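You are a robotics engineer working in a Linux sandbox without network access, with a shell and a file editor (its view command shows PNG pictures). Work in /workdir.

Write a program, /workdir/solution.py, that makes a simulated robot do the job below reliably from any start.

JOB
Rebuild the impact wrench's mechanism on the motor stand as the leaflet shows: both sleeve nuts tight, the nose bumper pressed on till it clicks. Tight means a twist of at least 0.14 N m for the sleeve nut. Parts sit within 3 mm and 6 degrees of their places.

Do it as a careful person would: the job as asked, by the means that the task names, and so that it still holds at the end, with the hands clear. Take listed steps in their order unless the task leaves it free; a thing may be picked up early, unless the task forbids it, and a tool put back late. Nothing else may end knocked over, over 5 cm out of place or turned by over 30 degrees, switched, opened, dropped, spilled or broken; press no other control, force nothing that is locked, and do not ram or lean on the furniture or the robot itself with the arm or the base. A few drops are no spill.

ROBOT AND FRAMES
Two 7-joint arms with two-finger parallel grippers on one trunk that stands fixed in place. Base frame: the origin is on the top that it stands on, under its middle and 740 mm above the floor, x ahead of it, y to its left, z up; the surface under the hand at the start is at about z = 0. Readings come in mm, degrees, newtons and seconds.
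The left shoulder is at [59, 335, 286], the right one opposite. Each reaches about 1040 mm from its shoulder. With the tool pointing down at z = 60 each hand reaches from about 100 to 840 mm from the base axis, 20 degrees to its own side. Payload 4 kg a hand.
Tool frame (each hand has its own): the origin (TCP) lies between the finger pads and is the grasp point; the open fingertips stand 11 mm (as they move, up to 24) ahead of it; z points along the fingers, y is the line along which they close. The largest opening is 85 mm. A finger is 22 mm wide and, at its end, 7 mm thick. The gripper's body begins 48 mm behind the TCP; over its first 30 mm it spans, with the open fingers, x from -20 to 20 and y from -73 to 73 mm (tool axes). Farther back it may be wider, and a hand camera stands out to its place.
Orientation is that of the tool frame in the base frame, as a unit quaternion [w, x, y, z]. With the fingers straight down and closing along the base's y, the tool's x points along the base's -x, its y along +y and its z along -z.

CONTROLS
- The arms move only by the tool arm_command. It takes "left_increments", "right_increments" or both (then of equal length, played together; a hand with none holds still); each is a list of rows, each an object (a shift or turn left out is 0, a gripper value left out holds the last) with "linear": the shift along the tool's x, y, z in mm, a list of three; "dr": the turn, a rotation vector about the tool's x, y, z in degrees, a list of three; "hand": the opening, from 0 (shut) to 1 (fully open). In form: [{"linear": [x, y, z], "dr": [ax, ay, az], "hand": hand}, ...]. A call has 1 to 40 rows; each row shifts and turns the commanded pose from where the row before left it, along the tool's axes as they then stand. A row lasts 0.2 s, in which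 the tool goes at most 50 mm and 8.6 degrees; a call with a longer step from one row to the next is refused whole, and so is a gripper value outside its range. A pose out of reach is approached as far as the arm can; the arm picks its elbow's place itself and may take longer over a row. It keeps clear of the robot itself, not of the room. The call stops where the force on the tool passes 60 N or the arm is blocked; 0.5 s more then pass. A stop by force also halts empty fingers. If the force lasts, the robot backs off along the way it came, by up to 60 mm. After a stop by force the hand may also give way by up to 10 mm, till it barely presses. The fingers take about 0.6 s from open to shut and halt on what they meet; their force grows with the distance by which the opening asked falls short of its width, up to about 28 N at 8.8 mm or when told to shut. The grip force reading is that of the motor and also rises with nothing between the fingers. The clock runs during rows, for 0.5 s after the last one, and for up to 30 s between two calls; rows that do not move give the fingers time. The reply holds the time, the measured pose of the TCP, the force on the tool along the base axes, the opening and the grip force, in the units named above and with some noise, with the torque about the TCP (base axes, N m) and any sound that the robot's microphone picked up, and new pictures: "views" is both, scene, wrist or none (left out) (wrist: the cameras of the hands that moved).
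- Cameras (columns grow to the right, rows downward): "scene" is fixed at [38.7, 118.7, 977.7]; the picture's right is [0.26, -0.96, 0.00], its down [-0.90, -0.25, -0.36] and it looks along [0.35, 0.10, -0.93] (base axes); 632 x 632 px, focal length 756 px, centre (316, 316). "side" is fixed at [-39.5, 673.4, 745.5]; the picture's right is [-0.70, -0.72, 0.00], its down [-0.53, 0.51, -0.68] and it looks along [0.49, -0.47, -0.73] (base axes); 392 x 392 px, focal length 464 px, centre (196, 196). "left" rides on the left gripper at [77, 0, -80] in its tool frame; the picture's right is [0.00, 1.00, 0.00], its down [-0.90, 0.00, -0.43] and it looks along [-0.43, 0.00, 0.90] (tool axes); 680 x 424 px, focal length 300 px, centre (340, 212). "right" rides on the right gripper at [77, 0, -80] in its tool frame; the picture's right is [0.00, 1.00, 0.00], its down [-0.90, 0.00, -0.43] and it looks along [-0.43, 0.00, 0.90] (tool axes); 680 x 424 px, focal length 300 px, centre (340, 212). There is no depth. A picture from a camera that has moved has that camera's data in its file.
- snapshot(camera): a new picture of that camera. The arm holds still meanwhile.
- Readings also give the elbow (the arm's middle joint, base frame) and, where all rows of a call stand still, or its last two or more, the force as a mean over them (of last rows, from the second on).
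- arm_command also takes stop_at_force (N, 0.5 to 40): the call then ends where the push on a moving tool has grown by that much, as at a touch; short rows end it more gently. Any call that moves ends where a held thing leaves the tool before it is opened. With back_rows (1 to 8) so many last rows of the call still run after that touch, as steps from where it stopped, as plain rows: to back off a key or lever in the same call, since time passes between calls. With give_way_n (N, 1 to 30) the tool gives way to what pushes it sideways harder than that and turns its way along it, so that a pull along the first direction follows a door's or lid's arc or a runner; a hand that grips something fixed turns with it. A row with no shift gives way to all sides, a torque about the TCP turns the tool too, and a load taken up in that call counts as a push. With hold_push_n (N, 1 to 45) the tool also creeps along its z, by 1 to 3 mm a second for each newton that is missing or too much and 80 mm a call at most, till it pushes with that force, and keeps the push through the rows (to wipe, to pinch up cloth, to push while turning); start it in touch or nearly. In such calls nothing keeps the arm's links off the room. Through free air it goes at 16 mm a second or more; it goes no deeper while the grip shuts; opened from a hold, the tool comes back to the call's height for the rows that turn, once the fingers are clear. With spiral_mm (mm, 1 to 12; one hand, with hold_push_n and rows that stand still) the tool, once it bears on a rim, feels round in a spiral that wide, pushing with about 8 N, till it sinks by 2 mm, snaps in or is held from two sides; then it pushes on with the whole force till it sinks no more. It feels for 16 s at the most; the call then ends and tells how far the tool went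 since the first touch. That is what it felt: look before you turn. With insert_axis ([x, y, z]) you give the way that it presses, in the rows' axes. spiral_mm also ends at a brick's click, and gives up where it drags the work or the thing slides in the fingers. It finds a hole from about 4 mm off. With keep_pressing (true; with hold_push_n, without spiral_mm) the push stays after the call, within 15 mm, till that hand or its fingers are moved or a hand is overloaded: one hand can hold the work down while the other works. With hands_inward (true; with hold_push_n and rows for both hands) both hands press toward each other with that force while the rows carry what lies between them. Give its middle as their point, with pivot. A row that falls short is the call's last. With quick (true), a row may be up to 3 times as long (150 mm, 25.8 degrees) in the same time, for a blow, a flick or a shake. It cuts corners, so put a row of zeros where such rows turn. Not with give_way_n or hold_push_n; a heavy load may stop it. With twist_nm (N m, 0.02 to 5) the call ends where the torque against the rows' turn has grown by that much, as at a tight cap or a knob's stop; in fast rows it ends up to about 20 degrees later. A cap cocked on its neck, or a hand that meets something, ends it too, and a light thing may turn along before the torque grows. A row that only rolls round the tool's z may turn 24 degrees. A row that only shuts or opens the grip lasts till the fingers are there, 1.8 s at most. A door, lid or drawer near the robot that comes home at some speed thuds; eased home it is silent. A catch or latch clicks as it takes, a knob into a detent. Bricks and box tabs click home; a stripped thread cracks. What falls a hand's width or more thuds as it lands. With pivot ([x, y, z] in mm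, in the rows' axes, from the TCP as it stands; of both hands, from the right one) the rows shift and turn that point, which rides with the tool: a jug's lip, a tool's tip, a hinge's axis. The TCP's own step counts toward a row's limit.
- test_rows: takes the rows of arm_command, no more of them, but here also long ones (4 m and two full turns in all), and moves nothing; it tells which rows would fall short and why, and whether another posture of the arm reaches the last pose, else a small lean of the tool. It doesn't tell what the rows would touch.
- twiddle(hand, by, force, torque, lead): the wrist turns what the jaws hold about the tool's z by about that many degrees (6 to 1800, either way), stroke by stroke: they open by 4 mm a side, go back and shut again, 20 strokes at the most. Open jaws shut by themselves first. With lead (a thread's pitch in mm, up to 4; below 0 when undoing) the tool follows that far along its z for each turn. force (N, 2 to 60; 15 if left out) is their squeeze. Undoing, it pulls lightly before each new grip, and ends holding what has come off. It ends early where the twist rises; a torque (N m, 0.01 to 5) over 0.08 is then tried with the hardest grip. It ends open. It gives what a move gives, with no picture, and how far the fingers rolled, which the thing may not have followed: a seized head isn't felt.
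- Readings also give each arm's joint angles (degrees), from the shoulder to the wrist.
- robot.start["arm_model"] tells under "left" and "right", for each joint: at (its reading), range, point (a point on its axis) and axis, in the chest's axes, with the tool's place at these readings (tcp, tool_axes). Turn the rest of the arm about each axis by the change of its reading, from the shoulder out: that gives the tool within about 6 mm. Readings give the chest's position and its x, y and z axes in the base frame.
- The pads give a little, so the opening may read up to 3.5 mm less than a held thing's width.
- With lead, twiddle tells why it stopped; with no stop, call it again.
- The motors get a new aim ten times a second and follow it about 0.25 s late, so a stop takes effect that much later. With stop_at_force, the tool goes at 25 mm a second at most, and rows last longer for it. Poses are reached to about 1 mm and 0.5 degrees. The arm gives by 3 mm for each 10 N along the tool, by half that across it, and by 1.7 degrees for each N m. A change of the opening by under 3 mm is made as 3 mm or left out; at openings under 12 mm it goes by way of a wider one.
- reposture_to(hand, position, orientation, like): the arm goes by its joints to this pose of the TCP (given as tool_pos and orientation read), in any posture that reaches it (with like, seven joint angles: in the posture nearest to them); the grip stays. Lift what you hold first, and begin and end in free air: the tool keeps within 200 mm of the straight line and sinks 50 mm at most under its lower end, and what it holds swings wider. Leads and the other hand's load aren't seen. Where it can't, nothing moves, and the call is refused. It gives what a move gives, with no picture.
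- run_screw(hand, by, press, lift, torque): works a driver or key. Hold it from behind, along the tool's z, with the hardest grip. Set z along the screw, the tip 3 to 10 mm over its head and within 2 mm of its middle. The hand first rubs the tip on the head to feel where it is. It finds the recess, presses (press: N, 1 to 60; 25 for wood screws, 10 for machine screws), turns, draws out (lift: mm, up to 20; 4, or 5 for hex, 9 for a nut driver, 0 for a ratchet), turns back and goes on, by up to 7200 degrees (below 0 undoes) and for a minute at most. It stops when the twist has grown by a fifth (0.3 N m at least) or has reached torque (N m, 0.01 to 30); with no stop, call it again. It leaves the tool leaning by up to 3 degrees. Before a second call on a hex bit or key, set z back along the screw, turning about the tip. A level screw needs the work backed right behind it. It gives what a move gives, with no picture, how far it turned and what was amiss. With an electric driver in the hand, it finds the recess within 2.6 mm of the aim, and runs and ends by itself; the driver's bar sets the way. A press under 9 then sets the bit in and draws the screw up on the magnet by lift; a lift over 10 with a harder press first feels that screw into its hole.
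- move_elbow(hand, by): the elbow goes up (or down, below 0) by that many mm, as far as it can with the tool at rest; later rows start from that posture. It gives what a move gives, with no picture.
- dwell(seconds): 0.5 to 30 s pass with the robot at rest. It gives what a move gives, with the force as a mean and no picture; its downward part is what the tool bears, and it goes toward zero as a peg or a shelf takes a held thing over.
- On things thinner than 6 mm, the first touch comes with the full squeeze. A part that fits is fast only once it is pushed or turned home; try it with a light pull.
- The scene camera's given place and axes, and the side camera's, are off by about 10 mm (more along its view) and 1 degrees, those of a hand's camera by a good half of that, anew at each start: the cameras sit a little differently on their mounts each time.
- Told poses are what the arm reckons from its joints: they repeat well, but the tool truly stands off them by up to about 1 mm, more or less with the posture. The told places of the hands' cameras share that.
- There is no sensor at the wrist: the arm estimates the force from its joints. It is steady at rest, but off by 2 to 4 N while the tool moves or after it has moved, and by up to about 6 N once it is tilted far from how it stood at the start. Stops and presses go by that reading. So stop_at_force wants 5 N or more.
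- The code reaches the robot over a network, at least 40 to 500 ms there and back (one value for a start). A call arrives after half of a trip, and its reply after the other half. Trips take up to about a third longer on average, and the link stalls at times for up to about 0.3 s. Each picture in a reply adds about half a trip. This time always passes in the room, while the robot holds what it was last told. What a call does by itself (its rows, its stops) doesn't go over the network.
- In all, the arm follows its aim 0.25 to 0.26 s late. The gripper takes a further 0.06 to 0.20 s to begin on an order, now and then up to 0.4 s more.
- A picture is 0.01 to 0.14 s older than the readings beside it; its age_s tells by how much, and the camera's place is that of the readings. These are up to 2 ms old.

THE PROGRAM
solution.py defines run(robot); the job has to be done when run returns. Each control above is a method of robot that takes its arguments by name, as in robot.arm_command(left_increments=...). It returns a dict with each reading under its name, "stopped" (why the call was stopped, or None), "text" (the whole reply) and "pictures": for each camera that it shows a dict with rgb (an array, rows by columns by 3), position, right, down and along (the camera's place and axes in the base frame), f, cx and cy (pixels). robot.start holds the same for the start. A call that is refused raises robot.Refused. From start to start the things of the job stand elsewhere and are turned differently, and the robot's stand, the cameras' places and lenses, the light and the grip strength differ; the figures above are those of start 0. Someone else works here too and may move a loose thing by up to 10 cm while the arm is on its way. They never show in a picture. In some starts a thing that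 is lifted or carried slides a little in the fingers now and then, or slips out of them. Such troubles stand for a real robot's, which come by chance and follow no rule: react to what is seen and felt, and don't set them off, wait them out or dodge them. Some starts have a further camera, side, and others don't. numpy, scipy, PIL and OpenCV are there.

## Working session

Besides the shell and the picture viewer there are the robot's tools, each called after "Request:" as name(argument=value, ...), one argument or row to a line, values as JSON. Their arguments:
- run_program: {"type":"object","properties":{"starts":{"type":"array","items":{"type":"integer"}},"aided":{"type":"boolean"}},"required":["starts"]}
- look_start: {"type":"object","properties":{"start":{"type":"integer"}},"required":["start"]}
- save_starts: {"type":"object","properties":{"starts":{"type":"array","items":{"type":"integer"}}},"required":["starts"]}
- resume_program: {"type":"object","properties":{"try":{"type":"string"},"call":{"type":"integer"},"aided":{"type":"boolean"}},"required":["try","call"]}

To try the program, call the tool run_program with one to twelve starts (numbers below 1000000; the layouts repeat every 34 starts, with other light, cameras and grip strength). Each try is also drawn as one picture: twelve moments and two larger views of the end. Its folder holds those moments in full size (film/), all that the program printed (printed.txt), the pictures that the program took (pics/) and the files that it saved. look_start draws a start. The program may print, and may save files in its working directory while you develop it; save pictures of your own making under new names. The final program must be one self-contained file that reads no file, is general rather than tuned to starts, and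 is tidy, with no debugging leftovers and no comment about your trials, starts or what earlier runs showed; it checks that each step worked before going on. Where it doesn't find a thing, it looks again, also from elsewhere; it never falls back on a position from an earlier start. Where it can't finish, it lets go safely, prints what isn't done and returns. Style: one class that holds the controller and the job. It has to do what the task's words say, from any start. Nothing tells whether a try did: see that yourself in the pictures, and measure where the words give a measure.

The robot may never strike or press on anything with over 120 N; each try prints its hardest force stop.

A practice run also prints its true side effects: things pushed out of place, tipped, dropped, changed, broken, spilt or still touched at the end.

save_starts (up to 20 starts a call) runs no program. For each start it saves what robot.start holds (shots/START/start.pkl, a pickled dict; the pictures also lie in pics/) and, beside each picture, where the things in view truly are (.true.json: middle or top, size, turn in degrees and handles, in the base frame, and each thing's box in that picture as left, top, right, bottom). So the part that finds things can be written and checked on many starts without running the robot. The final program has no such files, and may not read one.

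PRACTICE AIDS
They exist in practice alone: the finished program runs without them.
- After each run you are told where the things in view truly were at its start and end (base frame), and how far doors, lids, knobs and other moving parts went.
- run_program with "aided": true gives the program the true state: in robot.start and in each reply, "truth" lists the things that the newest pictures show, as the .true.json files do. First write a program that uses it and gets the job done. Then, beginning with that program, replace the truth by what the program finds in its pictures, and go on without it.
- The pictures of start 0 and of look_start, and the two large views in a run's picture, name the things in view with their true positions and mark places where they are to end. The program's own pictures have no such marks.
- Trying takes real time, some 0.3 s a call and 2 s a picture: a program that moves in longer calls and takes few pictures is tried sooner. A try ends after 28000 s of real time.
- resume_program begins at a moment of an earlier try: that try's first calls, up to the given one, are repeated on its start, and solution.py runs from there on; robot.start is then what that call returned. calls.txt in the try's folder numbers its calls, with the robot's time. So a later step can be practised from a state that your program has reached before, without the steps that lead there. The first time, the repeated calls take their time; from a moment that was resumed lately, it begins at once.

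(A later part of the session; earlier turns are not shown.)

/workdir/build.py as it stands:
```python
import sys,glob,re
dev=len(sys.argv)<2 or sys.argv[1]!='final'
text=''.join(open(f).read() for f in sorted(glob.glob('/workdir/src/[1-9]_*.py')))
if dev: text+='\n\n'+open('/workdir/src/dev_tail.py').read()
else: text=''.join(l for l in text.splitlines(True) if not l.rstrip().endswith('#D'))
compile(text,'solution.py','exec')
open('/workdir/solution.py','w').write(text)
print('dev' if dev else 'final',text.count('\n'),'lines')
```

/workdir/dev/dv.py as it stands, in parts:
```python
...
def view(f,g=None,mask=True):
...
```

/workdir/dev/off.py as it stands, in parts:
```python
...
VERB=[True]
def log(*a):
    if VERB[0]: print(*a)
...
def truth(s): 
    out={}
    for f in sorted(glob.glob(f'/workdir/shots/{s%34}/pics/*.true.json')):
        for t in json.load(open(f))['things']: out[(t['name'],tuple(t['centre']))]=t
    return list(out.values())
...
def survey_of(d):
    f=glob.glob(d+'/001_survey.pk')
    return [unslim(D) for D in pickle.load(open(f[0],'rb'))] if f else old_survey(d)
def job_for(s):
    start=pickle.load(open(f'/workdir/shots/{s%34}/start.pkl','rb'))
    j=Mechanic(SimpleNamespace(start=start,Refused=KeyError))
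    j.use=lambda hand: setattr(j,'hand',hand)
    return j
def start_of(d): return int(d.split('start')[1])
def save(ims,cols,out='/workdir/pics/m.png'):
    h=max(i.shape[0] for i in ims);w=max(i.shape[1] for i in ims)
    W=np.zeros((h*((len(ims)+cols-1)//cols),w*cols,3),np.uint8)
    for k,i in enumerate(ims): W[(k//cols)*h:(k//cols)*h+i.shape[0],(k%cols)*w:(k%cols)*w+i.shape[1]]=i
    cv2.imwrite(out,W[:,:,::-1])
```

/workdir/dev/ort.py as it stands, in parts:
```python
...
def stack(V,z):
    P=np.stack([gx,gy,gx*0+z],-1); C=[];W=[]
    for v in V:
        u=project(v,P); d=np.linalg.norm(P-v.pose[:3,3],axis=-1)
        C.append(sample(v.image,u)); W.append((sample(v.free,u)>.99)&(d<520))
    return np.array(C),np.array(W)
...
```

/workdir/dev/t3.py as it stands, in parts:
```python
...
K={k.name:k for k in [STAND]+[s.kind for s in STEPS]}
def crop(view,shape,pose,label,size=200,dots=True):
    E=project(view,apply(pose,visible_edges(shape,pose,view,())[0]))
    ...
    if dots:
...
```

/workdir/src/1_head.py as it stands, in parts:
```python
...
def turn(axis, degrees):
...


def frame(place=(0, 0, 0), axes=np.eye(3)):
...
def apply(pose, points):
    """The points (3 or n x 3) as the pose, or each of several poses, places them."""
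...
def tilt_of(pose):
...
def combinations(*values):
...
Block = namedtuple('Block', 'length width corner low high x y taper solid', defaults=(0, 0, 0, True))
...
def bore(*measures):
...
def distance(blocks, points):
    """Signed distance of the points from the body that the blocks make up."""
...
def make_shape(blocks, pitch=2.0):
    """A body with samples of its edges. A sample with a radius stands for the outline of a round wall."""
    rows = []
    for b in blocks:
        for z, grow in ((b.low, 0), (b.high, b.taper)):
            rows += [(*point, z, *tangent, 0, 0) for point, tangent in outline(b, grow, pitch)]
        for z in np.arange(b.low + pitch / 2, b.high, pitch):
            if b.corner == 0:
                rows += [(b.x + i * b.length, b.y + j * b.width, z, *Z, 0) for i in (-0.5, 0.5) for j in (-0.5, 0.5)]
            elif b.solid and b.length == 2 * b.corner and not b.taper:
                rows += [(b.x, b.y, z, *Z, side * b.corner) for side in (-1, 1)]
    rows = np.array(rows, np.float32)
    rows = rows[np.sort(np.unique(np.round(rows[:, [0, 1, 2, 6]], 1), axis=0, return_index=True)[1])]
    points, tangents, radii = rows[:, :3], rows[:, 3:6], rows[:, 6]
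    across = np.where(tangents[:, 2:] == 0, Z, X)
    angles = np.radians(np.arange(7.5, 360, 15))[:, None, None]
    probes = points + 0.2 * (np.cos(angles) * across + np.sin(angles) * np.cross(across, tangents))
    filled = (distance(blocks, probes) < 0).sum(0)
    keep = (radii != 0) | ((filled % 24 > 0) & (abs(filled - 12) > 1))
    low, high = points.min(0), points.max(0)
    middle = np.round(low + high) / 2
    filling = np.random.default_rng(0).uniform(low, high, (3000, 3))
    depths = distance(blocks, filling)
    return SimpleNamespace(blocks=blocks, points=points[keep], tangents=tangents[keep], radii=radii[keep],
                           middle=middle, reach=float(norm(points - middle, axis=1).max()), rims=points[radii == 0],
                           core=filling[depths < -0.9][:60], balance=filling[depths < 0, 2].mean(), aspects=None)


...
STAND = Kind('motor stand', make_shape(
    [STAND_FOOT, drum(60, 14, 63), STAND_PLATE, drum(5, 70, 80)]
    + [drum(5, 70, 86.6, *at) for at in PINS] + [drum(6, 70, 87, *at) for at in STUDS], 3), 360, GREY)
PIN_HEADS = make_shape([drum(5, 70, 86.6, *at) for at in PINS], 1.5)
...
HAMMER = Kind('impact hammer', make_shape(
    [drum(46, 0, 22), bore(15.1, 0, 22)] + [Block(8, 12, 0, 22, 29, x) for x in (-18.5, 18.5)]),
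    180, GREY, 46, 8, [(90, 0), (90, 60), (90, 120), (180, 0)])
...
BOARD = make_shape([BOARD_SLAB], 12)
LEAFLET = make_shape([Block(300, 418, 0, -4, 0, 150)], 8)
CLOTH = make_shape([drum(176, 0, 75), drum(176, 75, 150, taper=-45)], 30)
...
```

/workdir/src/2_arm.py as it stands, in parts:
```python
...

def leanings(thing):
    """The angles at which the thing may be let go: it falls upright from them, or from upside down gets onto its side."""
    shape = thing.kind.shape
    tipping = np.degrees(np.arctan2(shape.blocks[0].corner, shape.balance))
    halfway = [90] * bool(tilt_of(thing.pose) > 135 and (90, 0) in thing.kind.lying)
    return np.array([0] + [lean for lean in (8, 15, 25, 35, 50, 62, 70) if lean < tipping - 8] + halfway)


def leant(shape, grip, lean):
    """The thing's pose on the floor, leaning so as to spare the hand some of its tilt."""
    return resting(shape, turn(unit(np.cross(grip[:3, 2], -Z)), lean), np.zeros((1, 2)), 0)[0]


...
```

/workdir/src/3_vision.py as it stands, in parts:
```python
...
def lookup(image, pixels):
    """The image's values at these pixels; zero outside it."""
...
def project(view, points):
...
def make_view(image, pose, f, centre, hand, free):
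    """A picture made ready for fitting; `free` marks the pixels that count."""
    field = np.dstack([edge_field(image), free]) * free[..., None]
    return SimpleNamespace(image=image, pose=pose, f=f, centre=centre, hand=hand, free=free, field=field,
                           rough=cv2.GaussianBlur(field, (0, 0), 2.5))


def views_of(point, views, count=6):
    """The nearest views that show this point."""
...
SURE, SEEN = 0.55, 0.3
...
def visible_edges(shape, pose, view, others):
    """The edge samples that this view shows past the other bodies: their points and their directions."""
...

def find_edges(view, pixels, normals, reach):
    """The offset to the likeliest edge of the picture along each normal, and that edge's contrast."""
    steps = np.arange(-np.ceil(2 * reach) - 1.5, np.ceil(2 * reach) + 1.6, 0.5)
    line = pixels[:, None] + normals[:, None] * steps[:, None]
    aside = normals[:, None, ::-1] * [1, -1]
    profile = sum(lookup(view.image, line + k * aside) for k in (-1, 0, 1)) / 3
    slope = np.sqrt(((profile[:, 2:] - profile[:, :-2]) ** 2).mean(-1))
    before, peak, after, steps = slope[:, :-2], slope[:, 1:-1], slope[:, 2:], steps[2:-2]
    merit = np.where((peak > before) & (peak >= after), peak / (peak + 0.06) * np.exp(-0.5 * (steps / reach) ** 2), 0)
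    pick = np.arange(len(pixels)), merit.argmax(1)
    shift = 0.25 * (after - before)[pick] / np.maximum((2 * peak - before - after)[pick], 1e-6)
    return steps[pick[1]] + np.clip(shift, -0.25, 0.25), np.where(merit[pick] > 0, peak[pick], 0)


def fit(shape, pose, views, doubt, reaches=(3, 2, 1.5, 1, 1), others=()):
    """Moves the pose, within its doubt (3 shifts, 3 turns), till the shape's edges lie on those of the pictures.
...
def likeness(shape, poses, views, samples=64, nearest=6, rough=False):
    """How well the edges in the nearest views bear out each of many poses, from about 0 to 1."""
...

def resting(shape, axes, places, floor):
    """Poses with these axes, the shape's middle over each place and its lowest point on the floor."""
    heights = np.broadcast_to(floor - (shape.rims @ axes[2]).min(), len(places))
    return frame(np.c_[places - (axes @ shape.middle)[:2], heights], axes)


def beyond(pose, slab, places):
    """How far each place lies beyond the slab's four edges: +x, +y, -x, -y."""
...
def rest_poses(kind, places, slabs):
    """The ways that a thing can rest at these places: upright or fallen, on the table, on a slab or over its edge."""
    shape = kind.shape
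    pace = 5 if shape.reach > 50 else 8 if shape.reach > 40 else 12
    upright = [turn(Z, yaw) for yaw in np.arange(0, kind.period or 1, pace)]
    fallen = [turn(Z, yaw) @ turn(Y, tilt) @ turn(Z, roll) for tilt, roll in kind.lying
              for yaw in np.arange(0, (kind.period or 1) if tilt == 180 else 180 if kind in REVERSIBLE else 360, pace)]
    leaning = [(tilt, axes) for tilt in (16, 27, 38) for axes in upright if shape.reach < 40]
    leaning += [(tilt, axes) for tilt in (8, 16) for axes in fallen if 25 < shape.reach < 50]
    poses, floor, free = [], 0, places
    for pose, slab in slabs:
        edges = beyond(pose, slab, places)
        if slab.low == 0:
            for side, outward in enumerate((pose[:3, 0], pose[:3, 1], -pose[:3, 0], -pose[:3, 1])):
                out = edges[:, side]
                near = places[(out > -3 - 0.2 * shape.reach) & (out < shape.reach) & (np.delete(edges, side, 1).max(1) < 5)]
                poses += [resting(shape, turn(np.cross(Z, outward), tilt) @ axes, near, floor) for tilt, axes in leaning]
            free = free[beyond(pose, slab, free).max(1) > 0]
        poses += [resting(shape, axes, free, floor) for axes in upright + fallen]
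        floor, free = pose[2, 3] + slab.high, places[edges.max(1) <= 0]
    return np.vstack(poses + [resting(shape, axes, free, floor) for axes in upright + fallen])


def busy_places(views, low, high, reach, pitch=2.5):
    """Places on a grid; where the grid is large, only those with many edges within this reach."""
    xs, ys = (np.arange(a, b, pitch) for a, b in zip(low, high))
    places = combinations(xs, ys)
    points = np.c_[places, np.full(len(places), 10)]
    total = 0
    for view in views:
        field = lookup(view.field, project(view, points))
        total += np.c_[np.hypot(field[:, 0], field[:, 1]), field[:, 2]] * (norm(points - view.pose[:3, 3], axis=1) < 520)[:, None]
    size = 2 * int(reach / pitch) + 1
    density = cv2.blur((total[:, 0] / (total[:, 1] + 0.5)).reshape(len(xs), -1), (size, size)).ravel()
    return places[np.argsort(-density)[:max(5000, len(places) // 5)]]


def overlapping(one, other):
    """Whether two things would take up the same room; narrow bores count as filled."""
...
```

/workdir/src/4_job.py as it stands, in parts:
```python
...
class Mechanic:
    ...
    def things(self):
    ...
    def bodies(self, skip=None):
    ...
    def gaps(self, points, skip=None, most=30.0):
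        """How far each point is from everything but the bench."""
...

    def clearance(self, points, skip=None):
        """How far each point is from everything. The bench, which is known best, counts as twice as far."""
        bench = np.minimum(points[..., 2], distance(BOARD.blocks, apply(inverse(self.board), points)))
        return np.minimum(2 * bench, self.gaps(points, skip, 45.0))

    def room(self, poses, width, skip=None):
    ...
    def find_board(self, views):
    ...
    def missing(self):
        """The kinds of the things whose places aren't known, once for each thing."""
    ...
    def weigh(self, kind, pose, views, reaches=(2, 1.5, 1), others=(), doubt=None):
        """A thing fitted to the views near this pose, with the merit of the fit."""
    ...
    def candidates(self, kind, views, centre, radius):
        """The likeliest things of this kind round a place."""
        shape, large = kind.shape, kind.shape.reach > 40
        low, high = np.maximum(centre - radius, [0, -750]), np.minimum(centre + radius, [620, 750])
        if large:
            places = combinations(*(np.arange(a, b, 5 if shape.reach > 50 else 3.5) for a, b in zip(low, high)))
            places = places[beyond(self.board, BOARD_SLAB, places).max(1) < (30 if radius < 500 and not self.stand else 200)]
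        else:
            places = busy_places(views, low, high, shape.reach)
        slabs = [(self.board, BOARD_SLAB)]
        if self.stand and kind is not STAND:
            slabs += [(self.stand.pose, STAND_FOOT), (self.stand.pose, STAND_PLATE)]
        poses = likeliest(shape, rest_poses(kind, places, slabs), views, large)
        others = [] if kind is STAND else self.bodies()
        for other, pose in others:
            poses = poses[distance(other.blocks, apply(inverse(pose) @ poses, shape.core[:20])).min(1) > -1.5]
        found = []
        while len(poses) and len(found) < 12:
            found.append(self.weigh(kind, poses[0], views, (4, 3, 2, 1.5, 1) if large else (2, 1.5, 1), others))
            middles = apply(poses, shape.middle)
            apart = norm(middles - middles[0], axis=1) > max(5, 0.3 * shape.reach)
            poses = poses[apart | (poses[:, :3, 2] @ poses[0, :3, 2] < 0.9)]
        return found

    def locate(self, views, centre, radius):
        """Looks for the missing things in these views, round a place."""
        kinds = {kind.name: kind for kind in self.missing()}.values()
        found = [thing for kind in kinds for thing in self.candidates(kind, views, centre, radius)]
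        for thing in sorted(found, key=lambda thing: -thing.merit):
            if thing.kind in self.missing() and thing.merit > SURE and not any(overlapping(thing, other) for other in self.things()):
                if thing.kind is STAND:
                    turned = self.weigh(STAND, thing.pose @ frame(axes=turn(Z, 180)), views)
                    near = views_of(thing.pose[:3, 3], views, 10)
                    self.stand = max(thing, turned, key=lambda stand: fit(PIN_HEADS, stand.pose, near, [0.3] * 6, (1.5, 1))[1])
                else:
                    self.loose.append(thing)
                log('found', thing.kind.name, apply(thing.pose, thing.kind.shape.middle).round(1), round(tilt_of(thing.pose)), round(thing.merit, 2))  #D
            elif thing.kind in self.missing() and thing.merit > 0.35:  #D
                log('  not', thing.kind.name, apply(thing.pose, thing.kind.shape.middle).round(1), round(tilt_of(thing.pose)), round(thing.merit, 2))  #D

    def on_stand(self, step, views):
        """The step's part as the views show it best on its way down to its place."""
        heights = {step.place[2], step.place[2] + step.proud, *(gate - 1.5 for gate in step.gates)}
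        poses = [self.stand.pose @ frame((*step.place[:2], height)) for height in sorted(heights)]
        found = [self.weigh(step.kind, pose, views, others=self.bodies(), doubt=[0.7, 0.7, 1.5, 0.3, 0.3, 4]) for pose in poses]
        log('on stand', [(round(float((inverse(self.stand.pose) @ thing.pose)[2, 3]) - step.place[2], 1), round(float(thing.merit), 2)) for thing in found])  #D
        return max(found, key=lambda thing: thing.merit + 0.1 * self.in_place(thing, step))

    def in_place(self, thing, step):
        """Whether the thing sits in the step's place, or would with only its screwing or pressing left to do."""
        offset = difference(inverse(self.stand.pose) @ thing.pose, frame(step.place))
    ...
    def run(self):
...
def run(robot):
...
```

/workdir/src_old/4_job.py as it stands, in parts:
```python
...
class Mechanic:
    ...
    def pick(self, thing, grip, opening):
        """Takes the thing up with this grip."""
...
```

View /workdir/pics/m.png

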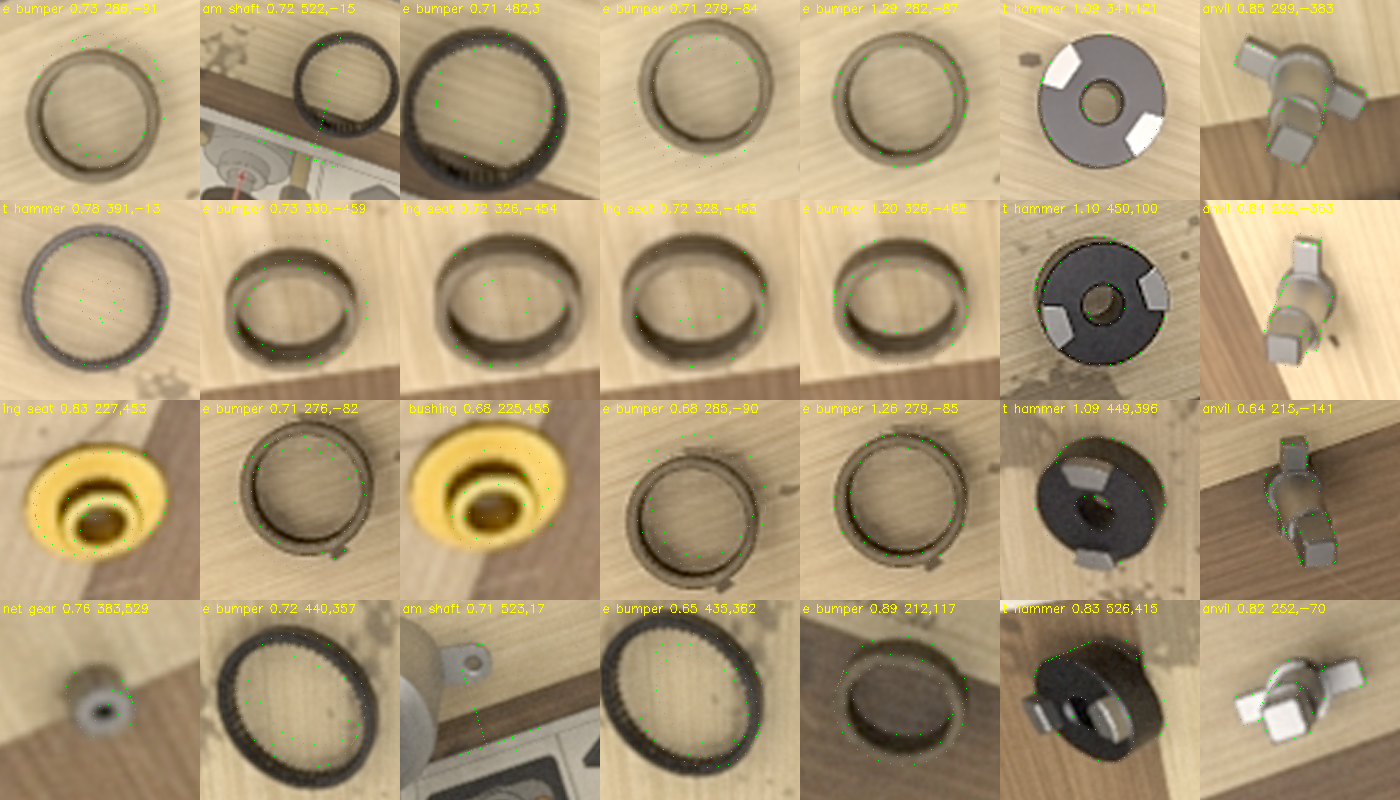

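```bash
cd /workdir && cat > dev/t4.py <<'E'
exec(open('/workdir/dev/t3.py').read())
ims=[]
for d in ['014_start2','014_start27','014_start24','010_start3']:
    d='/workdir/runs/'+d; V=survey_of(d); T=truth(start_of(d))
    t=[t for t in T if 'hammer' in t['name'] and 'impact' in t['name']][0]
    pose=frame([*t['centre'][:2],t['foot_top_z'][0]],turn(Z,t['yaw']))
    near=views_of(pose[:3,3],V); pose,sh=fit(HAMMER.shape,pose,near,[3,3,.2,.05,.05,1])
    print(sh,likeness(HAMMER.shape,pose[None],near),t['yaw'],np.degrees(np.arctan2(pose[1,0],pose[0,0])))
    for z in (29,22):
        g=combinations(np.arange(-28,28,.16),np.arange(-28,28,.16),[z]); n=350
        im=np.mean([lookup(v.image,project(v,apply(pose,g))) for v in near[:5]],0).reshape(n,n,3).transpose(1,0,2)
        im=np.ascontiguousarray((255*np.clip(im*1.3,0,1)**.7).astype(np.uint8))
        for k in range(-25,26,5):
            for m in range(-25,26,5): cv2.circle(im,(int((k+28)/.16),int((m+28)/.16)),1,(0,255,0),-1)
        ims.append(im)
save(ims,4)
E
python3 dev/t4.py
```

```text
0.4390536455090084 [0.58] 73.0 73.21964779092104
0.4348819609885002 [0.59] -90.0 -89.92863570337731
0.4198501793946342 [0.57] -90.0 -89.98744048504507
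0.3852191893271174 [0.57] -90.0 -89.9317829304263
```

View /workdir/pics/m.png

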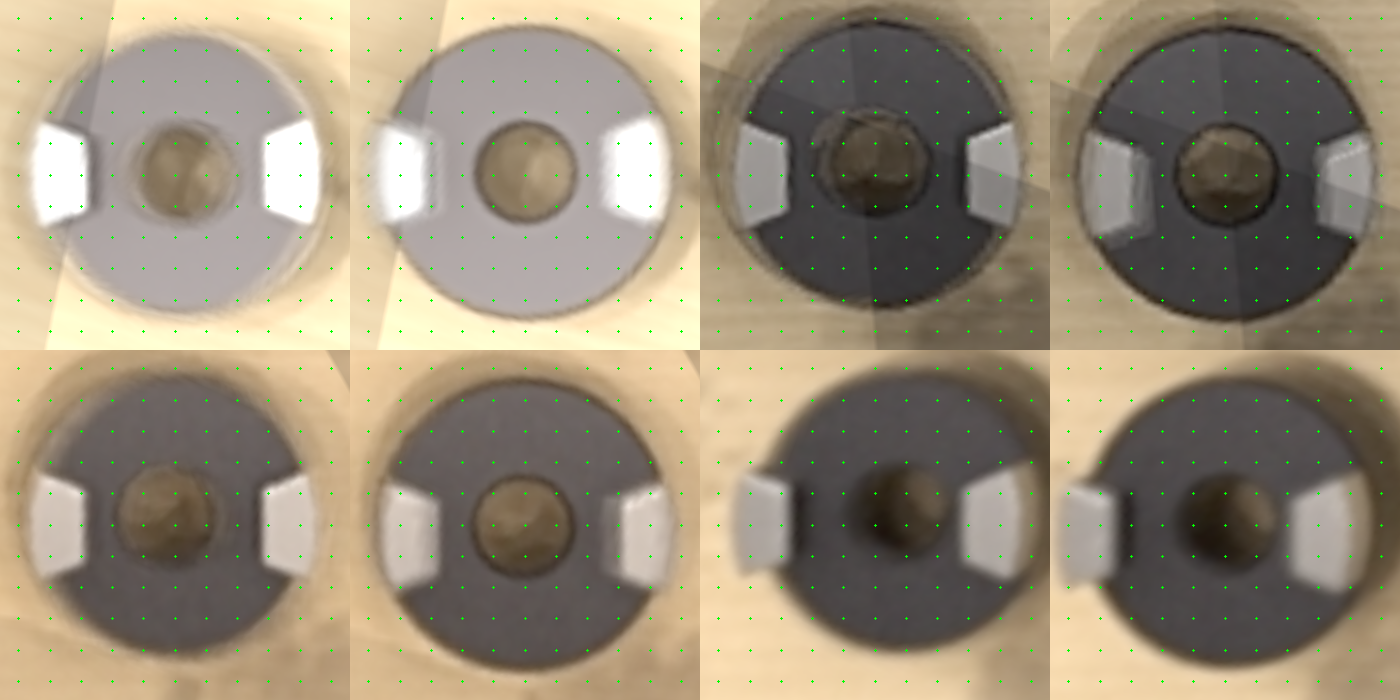

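```bash
cd /workdir && python3 - <<'E'
p='/workdir/src/1_head.py'
s=open(p).read()
s=s.replace("[Block(8, 12, 0, 22, 29, x) for x in (-18.5, 18.5)]","[Block(8.4, 13.6, 0, 22, 29, x) for x in (-18.2, 18.2)]").replace("bore(15.1, 0, 22)","bore(15.6, 0, 22)")
open(p,'w').write(s)
p='/workdir/src/3_vision.py'
s=open(p).read()
s=s.replace('''def find_edges(''','''def without(view, bodies, covered=()):
    """The view with the edges of these bodies blanked, and all of what the covered ones hide."""
    keep = np.ones(view.free.shape, np.uint8)
    for shape, pose in bodies:
        local, tangents = visible_edges(shape, pose, view, ())
        ends = [project(view, apply(pose, local + way * shape.pitch * tangents)) for way in (-0.6, 0.6)]
        cv2.polylines(keep, list(np.int32(np.stack(ends, 1) + 0.5)), False, 0, 4)
    for shape, pose in covered:
        points = apply(pose, shape.rims)
        points = points[(points - view.pose[:3, 3]) @ view.pose[:3, 2] > 20]
        if len(points) > 2:
            cv2.fillConvexPoly(keep, cv2.convexHull(np.int32(project(view, points))), 0)
    field = view.field * np.dstack([keep, keep, 0.5 + 0.5 * keep]).astype(np.float32)
    return SimpleNamespace(**{**vars(view), 'field': field, 'rough': cv2.GaussianBlur(field, (0, 0), 2.5), 'open': view.open * keep})


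def find_edges(''')
s=s.replace('''    """A picture made ready for fitting; `free` marks the pixels that count."""''','''    """A picture made ready for fitting. `free` marks the pixels that count, `open` those whose edges are yet to be explained."""''')
s=s.replace("hand=hand, free=free, field=field,","hand=hand, free=free, open=free, field=field,")
s=s.replace('''    return steps[pick[1]] + np.clip(shift, -0.25, 0.25), np.where(merit[pick] > 0, peak[pick], 0)''','''    offsets = steps[pick[1]] + np.clip(shift, -0.25, 0.25)
    return offsets, peak[pick] * (merit[pick] > 0) * lookup(view.open, pixels + normals * offsets[:, None])''')
open(p,'w').write(s)
p='/workdir/src/1_head.py'
s=open(p).read()
s=s.replace("radii=radii[keep],\n","radii=radii[keep], pitch=pitch,\n")
open(p,'w').write(s)

p='/workdir/src/4_job.py'
s=open(p).read()
a=s.index("    def locate(");b=s.index("    def on_stand(")
s=s[:a]+'''    def locate(self, views, centre, radius):
        """Looks for the missing things round a place. The plainest are taken first, and their edges blanked for the rest."""
        for least in (0.9, 0.7, SURE):
            kinds = {kind.name: kind for kind in self.missing()}.values()
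            if not kinds:
                return
            leaflet = [body for body in self.fixtures if body[0] is LEAFLET]
            rest = [without(view, self.bodies() + [(BOARD, self.board)] * (least < 0.9), leaflet) for view in views]
            found = [thing for kind in kinds for thing in self.candidates(kind, rest, centre, radius)]
            for thing in sorted(found, key=lambda thing: -thing.merit):
                if thing.merit > least and thing.kind in self.missing() and not any(overlapping(thing, other) for other in self.things()):
                    self.admit(thing, views)
                elif least == SURE and thing.kind in self.missing() and thing.merit > 0.3:  #D
                    log('  not', thing.kind.name, apply(thing.pose, thing.kind.shape.middle).round(1), round(tilt_of(thing.pose)), round(thing.merit, 2))  #D

    def admit(self, thing, views):
        """Adds a found thing to those known. Its pins tell which way round the stand is."""
        log('found', thing.kind.name, apply(thing.pose, thing.kind.shape.middle).round(1), round(tilt_of(thing.pose)), round(thing.merit, 2))  #D
        if thing.kind is STAND:
            turned = self.weigh(STAND, thing.pose @ frame(axes=turn(Z, 180)), views)
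            near = views_of(thing.pose[:3, 3], views, 10)
            self.stand = max(thing, turned, key=lambda stand: fit(PIN_HEADS, stand.pose, near, [0.3] * 6, (1.5, 1))[1])
        else:
            self.loose.append(thing)

'''+s[b:]
s=s.replace('''            found.append(self.weigh(kind, poses[0], views, (4, 3, 2, 1.5, 1) if large else (2, 1.5, 1), others))
''','''            thing = self.weigh(kind, poses[0], views, (4, 3, 2, 1.5, 1) if large else (2, 1.5, 1), others)
            rims = apply(thing.pose, shape.rims)
            afloat = min(self.bench_gaps(rims).min(), self.gaps(rims).min() if others else 30)
            thing.merit -= 0.06 * np.clip(abs(afloat) - 1, 0, 5) + 0.2 * (tilt_of(thing.pose) / 180) ** 2
            found.append(thing)
''')
s=s.replace('''    def clearance(self, points, skip=None):
        """How far each point is from everything. The bench, which is known best, counts as twice as far."""
        bench = np.minimum(points[..., 2], distance(BOARD.blocks, apply(inverse(self.board), points)))
        return np.minimum(2 * bench, self.gaps(points, skip, 45.0))
''','''    def bench_gaps(self, points):
        return np.minimum(points[..., 2], distance(BOARD.blocks, apply(inverse(self.board), points)))

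    def clearance(self, points, skip=None):
        """How far each point is from everything. The bench, which is known best, counts as twice as far."""
        return np.minimum(2 * self.bench_gaps(points), self.gaps(points, skip, 45.0))
''')
open(p,'w').write(s)
p='/workdir/src/2_arm.py'
s=open(p).read()
a=s.index("def leanings(");b=s.index("def leant(")
s=s[:a]+'''def leanings(thing):
    """The angles at which the thing may be let go: those from which it falls upright, and as a last resort on its side."""
    shape, tilt = thing.kind.shape, tilt_of(thing.pose)
    tipping = np.degrees(np.arctan2(shape.blocks[0].corner, shape.balance))
    sideways = [thing.kind.lying[0][0]] * bool(tilt > 60)
    return np.array([0] + [lean for lean in (8, 15, 25, 35, 50, 62, 70) if lean < tipping - 8] + sideways)


'''+s[b:]
open(p,'w').write(s)
E
python3 build.py; cat > dev/t1.py <<'E'
exec(open('/workdir/dev/off.py').read())
VERB[0]=False
for d in sys.argv[1:]:
    d='/workdir/'+d; s=start_of(d); V=survey_of(d); j=job_for(s); t=time.time()
    j.find_board(V)
    j.locate(V,j.board[:2,3],480); T=truth(s)
    pickle.dump(([(x.kind.name,x.pose,x.merit) for x in j.things()],j.hues,j.board,[p for _,p in j.fixtures]),open(d+'/map.pkl','wb'))
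    print('start',s,'time',round(time.time()-t),'missing',[k.name for k in j.missing()],'low',[(x.kind.name,round(float(x.merit),2)) for x in j.things() if x.merit<.9],flush=True)
    for x in j.things():
        c=apply(x.pose,x.kind.shape.middle); tt=min((t for t in T if x.kind.name in t['name']),key=lambda t:norm(t['centre']-c))
        if norm(tt['centre']-c)>2.5 or abs(tt['tilt']%180-tilt_of(x.pose))>4: print('   off',x.kind.name,c-tt['centre'],tt['tilt'],round(tilt_of(x.pose)),round(x.merit,2))
E
(OMP_NUM_THREADS=1 timeout 570 python3 dev/t1.py runs/014_start{2,24,27} runs/010_start{1,11} > /tmp/a.txt 2>&1 &) ; OMP_NUM_THREADS=1 timeout 570 python3 dev/t1.py runs/010_start{3,14,22,29,32} > /tmp/b.txt 2>&1; sleep 10; cat /tmp/a.txt /tmp/b.txt
```

```text
dev 1499 lines
start 2 time 79 missing [] low [('sleeve nut', 0.85), ('anvil', 0.79)]
start 24 time 63 missing [] low [('anvil', 0.9)]
start 27 time 64 missing [] low [('anvil', 0.82)]
start 3 time 73 missing [] low [('anvil', 0.61)]
start 14 time 65 missing [] low [('sun gear', 0.87), ('anvil', 0.71)]bash:  4006 Killed                     OMP_NUM_THREADS=1 timeout 570 python3 dev/t1.py runs/010_start{3,14,22,29,32} > /tmp/b.txt 2>&1
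```

```bash
cd /workdir && sleep 100; cat /tmp/a.txt; free -m; cat /sys/fs/cgroup/memory.max 2>/dev/null; df -h /workdir | tail -1; cat > dev/t5.py <<'E'
exec(open('/workdir/dev/off.py').read())
VERB[0]=False
import resource,cProfile,pstats
d='/workdir/runs/014_start2'; V=survey_of(d); j=job_for(2); j.find_board(V)
ol=likeliest
def likeliest(shape,poses,views,rough=False):
    t=time.time(); r=ol(shape,poses,views,rough); print(round(shape.reach),len(poses),round(time.time()-t,1),resource.getrusage(0).ru_maxrss//1024); return r
cProfile.run("j.locate(V,j.board[:2,3],480)",'/tmp/p'); pstats.Stats('/tmp/p').sort_stats('cumtime').print_stats(14)
E
OMP_NUM_THREADS=1 python3 dev/t5.py | cut -c1-140
```

```text
start 2 time 79 missing [] low [('sleeve nut', 0.85), ('anvil', 0.79)]
start 24 time 63 missing [] low [('anvil', 0.9)]
start 27 time 64 missing [] low [('anvil', 0.82)]
start 1 time 70 missing [] low [('anvil', 0.89), ('nose bumper', 0.72)]
               total        used        free      shared  buff/cache   available
Mem:            3984        2363        1675          13         140        1621
Swap:              0           0           0
/dev/vda        252G  3.1G   79G   4% /
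97 763776 3.5 735
8 315113 1.3 735
10 316388 1.3 735
28 457163 1.7 735
37 1240460 4.2 852
20 622675 2.2 852
19 317384 1.3 852
27 3500595 11.7 1406
34 1407165 4.7 1406
14 316805 1.2 1406
74 2673216 9.0 1406
44 1625746 4.9 1406
22 318032 1.2 1406
34 1002390 3.2 1406
44 3252802 9.8 1538
Sun Dec 27 07:05:41 2026    /tmp/p

         6269543 function calls in 75.836 seconds

   Ordered by: cumulative time
   List reduced from 225 to 14 due to restriction <14>

   ncalls  tottime  percall  cumtime  percall filename:lineno(function)
        1    0.000    0.000   75.836   75.836 {built-in method builtins.exec}
        1    0.002    0.002   75.836   75.836 <string>:1(<module>)
        1    0.001    0.001   75.834   75.834 <string>:992(locate)
       15    0.068    0.005   74.180    4.945 <string>:964(candidates)
       15    0.000    0.000   61.079    4.072 /workdir/dev/t5.py:6(likeliest)
       15    0.158    0.011   61.078    4.072 <string>:618(likeliest)
      584   30.434    0.052   60.644    0.104 <string>:593(likeness)
    43498    0.206    0.000    9.369    0.000 <string>:341(lookup)
      181    0.006    0.000    8.818    0.049 <string>:951(weigh)
    82002    8.700    0.000    8.700    0.000 {method 'reduce' of 'numpy.ufunc' objects}
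    37236    8.532    0.000    8.532    0.000 <string>:348(project)
     1718    0.731    0.000    8.209    0.005 <string>:489(hidden)
      183    0.249    0.001    8.124    0.044 <string>:548(fit)
```

```bash
cd /workdir && cat /tmp/a.txt | tail -2; python3 - <<'E'
p='/workdir/src/3_vision.py'
s=open(p).read()
a=s.index("def likeliest(");b=s.index("def resting(")
s=s[:a]+'''def likeliest(shape, groups, views, rough=False):
    """Of the poses in all these groups, those that the views bear out best, the best first."""
    poses, scores, waiting = np.zeros((0, 4, 4)), np.zeros(0), []
    for group in itertools.chain(groups, [None]):
        waiting += [] if group is None else [group]
        if waiting and (group is None or sum(map(len, waiting)) > 40000):
            fresh, waiting = np.vstack(waiting), []
            scores = np.r_[scores, likeness(shape, fresh, views, 12, 2, rough)]
            best = np.argsort(-scores)[:20000]
            poses, scores = np.r_[poses, fresh][best], scores[best]
    for samples, nearest in ((24, 4), (64, 6)):
        poses = poses[np.argsort(-likeness(shape, poses, views, samples, nearest, rough))[:2000]]
    return poses


'''+s[b:]
a=s.index("    poses, floor, free = [], 0, places");b=s.index("def busy_places(")
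s=s[:a]+'''    floor, flat = 0, places
    for pose, slab in slabs:
        edges = beyond(pose, slab, places)
        if slab.low == 0:
            for side, outward in enumerate((pose[:3, 0], pose[:3, 1], -pose[:3, 0], -pose[:3, 1])):
                out, along = edges[:, side], np.delete(edges, side, 1).max(1)
                near = places[(out > -3 - 0.2 * shape.reach) & (out < shape.reach) & (along < 5)]
                yield from (resting(shape, turn(np.cross(Z, outward), tilt) @ axes, near, floor) for tilt, axes in leaning)
            flat = flat[beyond(pose, slab, flat).max(1) > 0]
        yield from (resting(shape, axes, flat, floor) for axes in upright + fallen)
        floor, flat = pose[2, 3] + slab.high, places[edges.max(1) <= 0]
    yield from (resting(shape, axes, flat, floor) for axes in upright + fallen)


'''+s[b:]
s=s.replace('''    """The ways that a thing can rest at these places: upright or fallen, on the table, on a slab or over its edge."""''',
'''    """Groups of poses in which a thing can rest at these places: upright or fallen, flat or over a slab's edge.

    The slabs, each with its pose, stand on one another."""''')
s=s.replace("for axes in fallen if 25 < shape.reach < 50]","for axes in fallen if 30 < shape.reach < 50]")
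open(p,'w').write(s)
p='/workdir/src/4_job.py'
s=open(p).read()
s=s.replace('''        else:
            self.loose.append(thing)

    def on_stand''','''        else:
            self.loose.append(thing)

    def on_stand''').replace('''        if thing.kind is STAND:
            turned = self.weigh(STAND, thing.pose @ frame(axes=turn(Z, 180)), views)
            near = views_of(thing.pose[:3, 3], views, 10)
''','''        near = views_of(apply(thing.pose, thing.kind.shape.middle), views, 10)
        thing.views = near[:3]
        if thing.kind is STAND:
            turned = self.weigh(STAND, thing.pose @ frame(axes=turn(Z, 180)), views)
''')
open(p,'w').write(s)
E
python3 build.py
(OMP_NUM_THREADS=1 timeout 570 python3 dev/t1.py runs/010_start{11,13,17} runs/009_start10 runs/014_start4 > /tmp/a.txt 2>&1 &) ; OMP_NUM_THREADS=1 timeout 570 python3 dev/t1.py runs/010_start{22,29,32} runs/009_start0 runs/014_start15 > /tmp/b.txt 2>&1; sleep 20; cat /tmp/a.txt /tmp/b.txt
```

```text
start 1 time 70 missing [] low [('anvil', 0.89), ('nose bumper', 0.72)]
start 11 time 63 missing [] low [('planet gear', 0.82)]
dev 1508 lines
start 11 time 61 missing [] low [('planet gear', 0.82)]
start 13 time 86 missing [] low [('nose bumper', 0.87), ('hammer case', 0.86), ('anvil', 0.8), ('sun gear', 0.79)]
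   off nose bumper [-308.89  105.43    4.94] 30 90 0.87
   off sun gear [-2.81  0.75  0.02] 0 0 0.79
start 17 time 89 missing [] low [('hammer case', 0.83), ('anvil', 0.81), ('planet gear', 0.8), ('nose bumper', 0.66)]
   off nose bumper [-344.05  -42.86    5.98] 26 92 0.66
start 10 time 62 missing ['anvil'] low []
start 4 time 55 missing [] low [('sun gear', 0.74)]
start 22 time 113 missing [] low [('cam shaft', 0.88), ('hammer case', 0.82), ('anvil', 0.82), ('nose bumper', 0.8), ('impact hammer', 0.69), ('planet gear', 0.62)]
start 29 time 85 missing ['anvil'] low [('nose bumper', 0.89), ('sun gear', 0.84), ('impact hammer', 0.84), ('cam shaft', 0.84)]
start 32 time 74 missing [] low [('sleeve nut', 0.84), ('anvil', 0.8), ('spring seat', 0.69)]
   off spring seat [ 0.85  0.4  -1.54] 35 31 0.69
start 0 time 65 missing [] low [('sun gear', 0.89), ('impact hammer', 0.84), ('spring seat', 0.81)]
start 15 time 66 missing [] low [('impact hammer', 0.84), ('nose bumper', 0.83), ('planet gear', 0.7)]
```

```bash
cd /workdir && cat > dev/t6.py <<'E'
exec(open('/workdir/dev/t3.py').read())
VERB[0]=False
ims=[]
for d,name in [('009_start10','anvil'),('010_start29','anvil'),('010_start14','anvil'),('010_start3','anvil'),('010_start13','sun gear')]:
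    d='/workdir/runs/'+d; V=survey_of(d); s=start_of(d); T=truth(s); j=job_for(s); j.find_board(V); kind=K[name]
    t=[t for t in T if name in t['name']][0]; c=np.array(t['centre'])
    C=sorted(j.candidates(kind,V,c[:2],30),key=lambda x:-x.merit)
    print(s,t['centre'],t['tilt'],j.board[:2,3],[(apply(x.pose,kind.shape.middle).round(1),round(tilt_of(x.pose)),round(float(x.merit),2)) for x in C[:3]])
    x=C[0]; print('   ',[round(float(likeness(kind.shape,x.pose[None],[v])[0]),2) for v in x.views],[round(norm(v.pose[:3,3]-c)) for v in x.views])
    for v in (x.views+[x.views[0]]*6)[:6]: ims.append(crop(v,kind.shape,x.pose,str(s),230))
save(ims,6)
E
python3 dev/t6.py
```

```text
10 [315.0, -528.0, 10.0] 96 [ 365.93 -135.67] [(array([ 312. , -517. ,   26.8]), 30, 0.29), (array([ 314.9, -516.8,   12.8]), 99, 0.28), (array([ 315.2, -526.1,    9.7]), 95, 0.27)]
    [0.13, 0.13, 0.14, 0.12, 0.13, 0.11] [410, 410, 413, 432, 435, 443]
29 [178.0, -330.0, 10.0] 96 [315.47  64.4 ] [(array([ 176.6, -328.4,    9.5]), 96, 0.54), (array([ 190.6, -322.4,   29.6]), 17, 0.38), (array([ 200.3, -327.4,   24.5]), 0, 0.29)]
    [0.3, 0.29, 0.31, 0.26, 0.29, 0.2] [355, 366, 367, 369, 384, 396]
14 [177.0, 0.0, 10.0] 96 [366.27 164.01] [(array([177.6,  -0.6,   9.5]), 96, 0.71), (array([196.7,  -0.1,  24.5]), 0, 0.37), (array([173.8,   0.2,  24.5]), 0, 0.31)]
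    [0.3, 0.27, 0.28, 0.28, 0.31, 0.33] [348, 356, 368, 376, 376, 382]
3 [207.0, -140.0, 31.0] 20 [365.61 163.77] [(array([ 207. , -140.6,   29.9]), 19, 0.64), (array([ 227.2, -149.5,   36.5]), 0, 0.2), (array([ 189.7, -130.1,   10. ]), 93, 0.05)]
    [0.25, 0.32, 0.27, 0.27, 0.22, 0.24] [316, 333, 334, 345, 350, 361]
13 [300.0, 259.0, 18.0] 0 [365.48 -35.42] [(array([299.4, 259.5,  18. ]), 0, 1.02), (array([299.2, 259.2,  16.8]), 81, 0.58), (array([299.2, 258.9,  17.9]), 84, 0.53)]
    [0.46, 0.46, 0.44, 0.5, 0.42, 0.43] [293, 311, 313, 318, 322, 340]
```

View /workdir/pics/m.png

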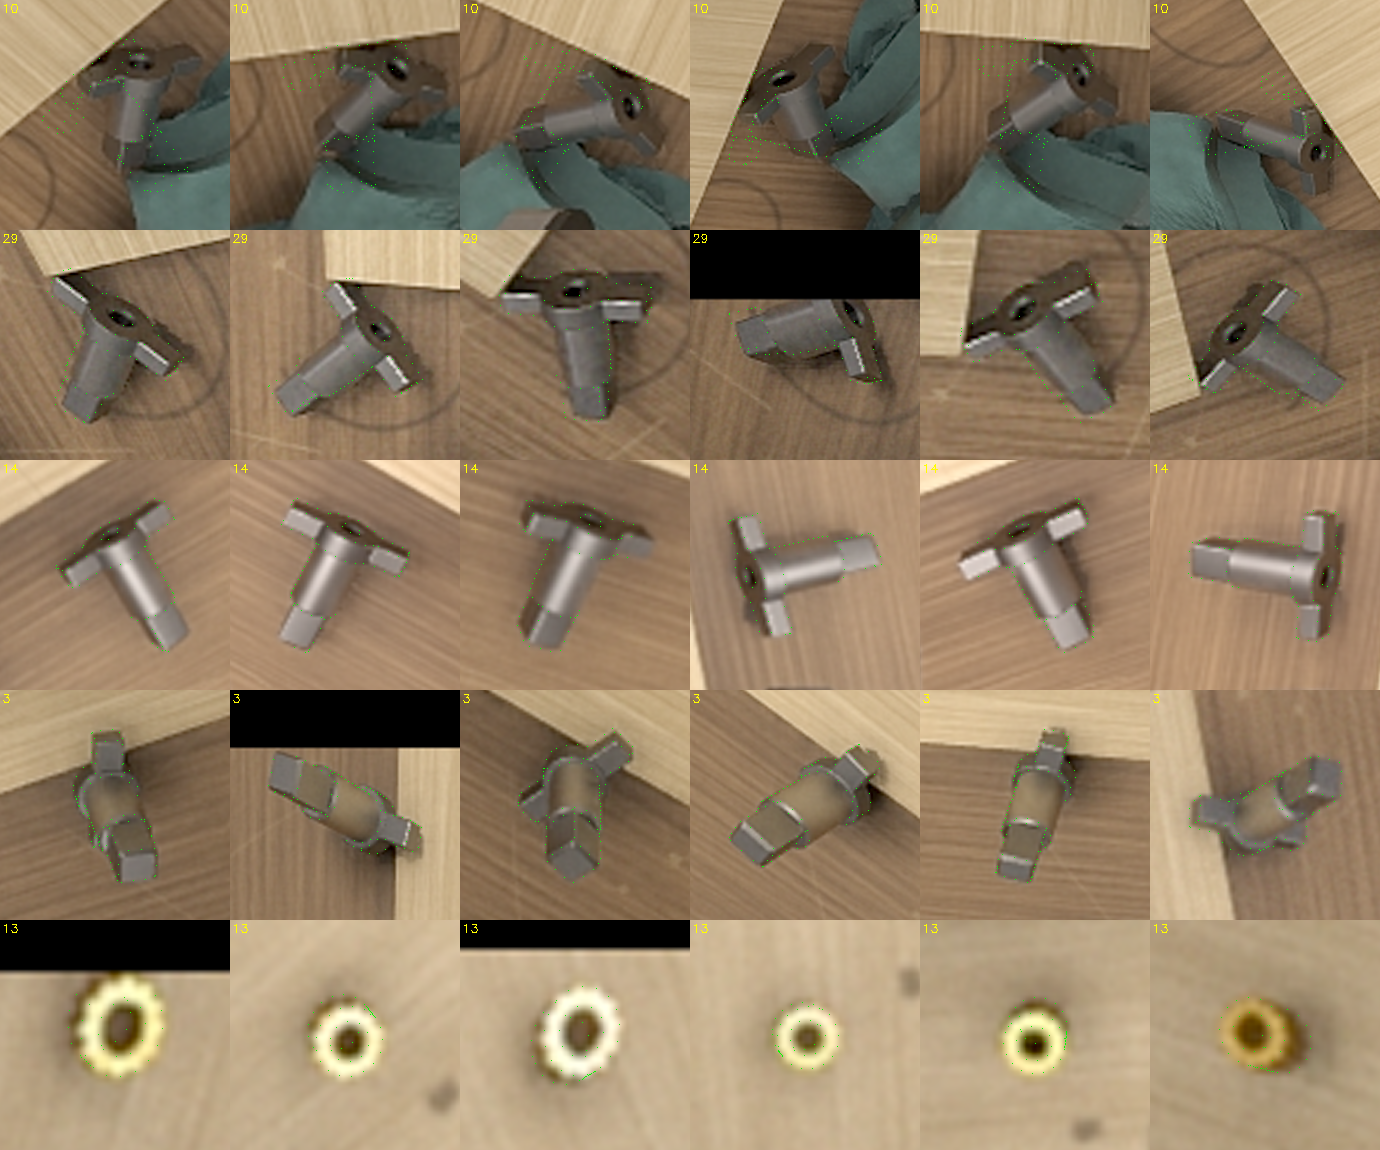

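```bash
cd /workdir && cat > dev/t7.py <<'E'
exec(open('/workdir/dev/t3.py').read())
ims=[]
for d in ['009_start10','010_start29','010_start13']:
    d='/workdir/runs/'+d; V=survey_of(d); s=start_of(d); j=job_for(s); j.find_board(V)
    cl=[p for sh,p in j.fixtures if sh is CLOTH]
    if not cl: continue
    c=cl[0][:3,3]; near=views_of(c+[0,0,40],V,12); print(len(near))
    for v in near[::4][:2]: ims.append(crop(v,CLOTH,cl[0],str(s),340))
    g=combinations(np.arange(-140,140,2),np.arange(-140,140,2),np.arange(4,170,4))+c
    cnt=0;teal=0
    for v in V:
        px=project(v,g); f=lookup(v.free,px)>.99; col=lookup(v.image,px); cnt=cnt+f; teal=teal+(f&(col[:,1]>col[:,0]))
    for fr in (.8,):
        occ=((teal>=fr*cnt)&(cnt>=2)).reshape(140,140,-1); H=(occ*np.arange(4,170,4)).max(2)
        print(H.max(),np.percentile(cnt,[10,50,90])); ims.append(cv2.resize(cv2.applyColorMap(np.uint8(H*1.5),cv2.COLORMAP_JET)[:,:,::-1],(340,340),interpolation=0))
    ims.append(cv2.resize(np.uint8(occ.any(0).T[::-1]*255),(340,102),interpolation=0)[...,None].repeat(3,2))
save(ims,4)
E
python3 dev/t7.py
```

```text
board [ 365.93 -135.67   -0.01]
leaflet, cloth [array([164.,  34.,   0.]), array([ -50.  , -500.  ,    0.01])]
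1
168 [1. 1. 3.]
board [315.47  64.4   -0.01]
leaflet, cloth [array([172., -10.,   0.]), array([ -50.  , -500.  ,    0.01])]
7
168 [1. 4. 7.]
board [365.48 -35.42  -0.  ]
leaflet, cloth [array([168.,  14.,   0.]), array([ -50., -500.,    0.])]
6
168 [1. 2. 6.]
```

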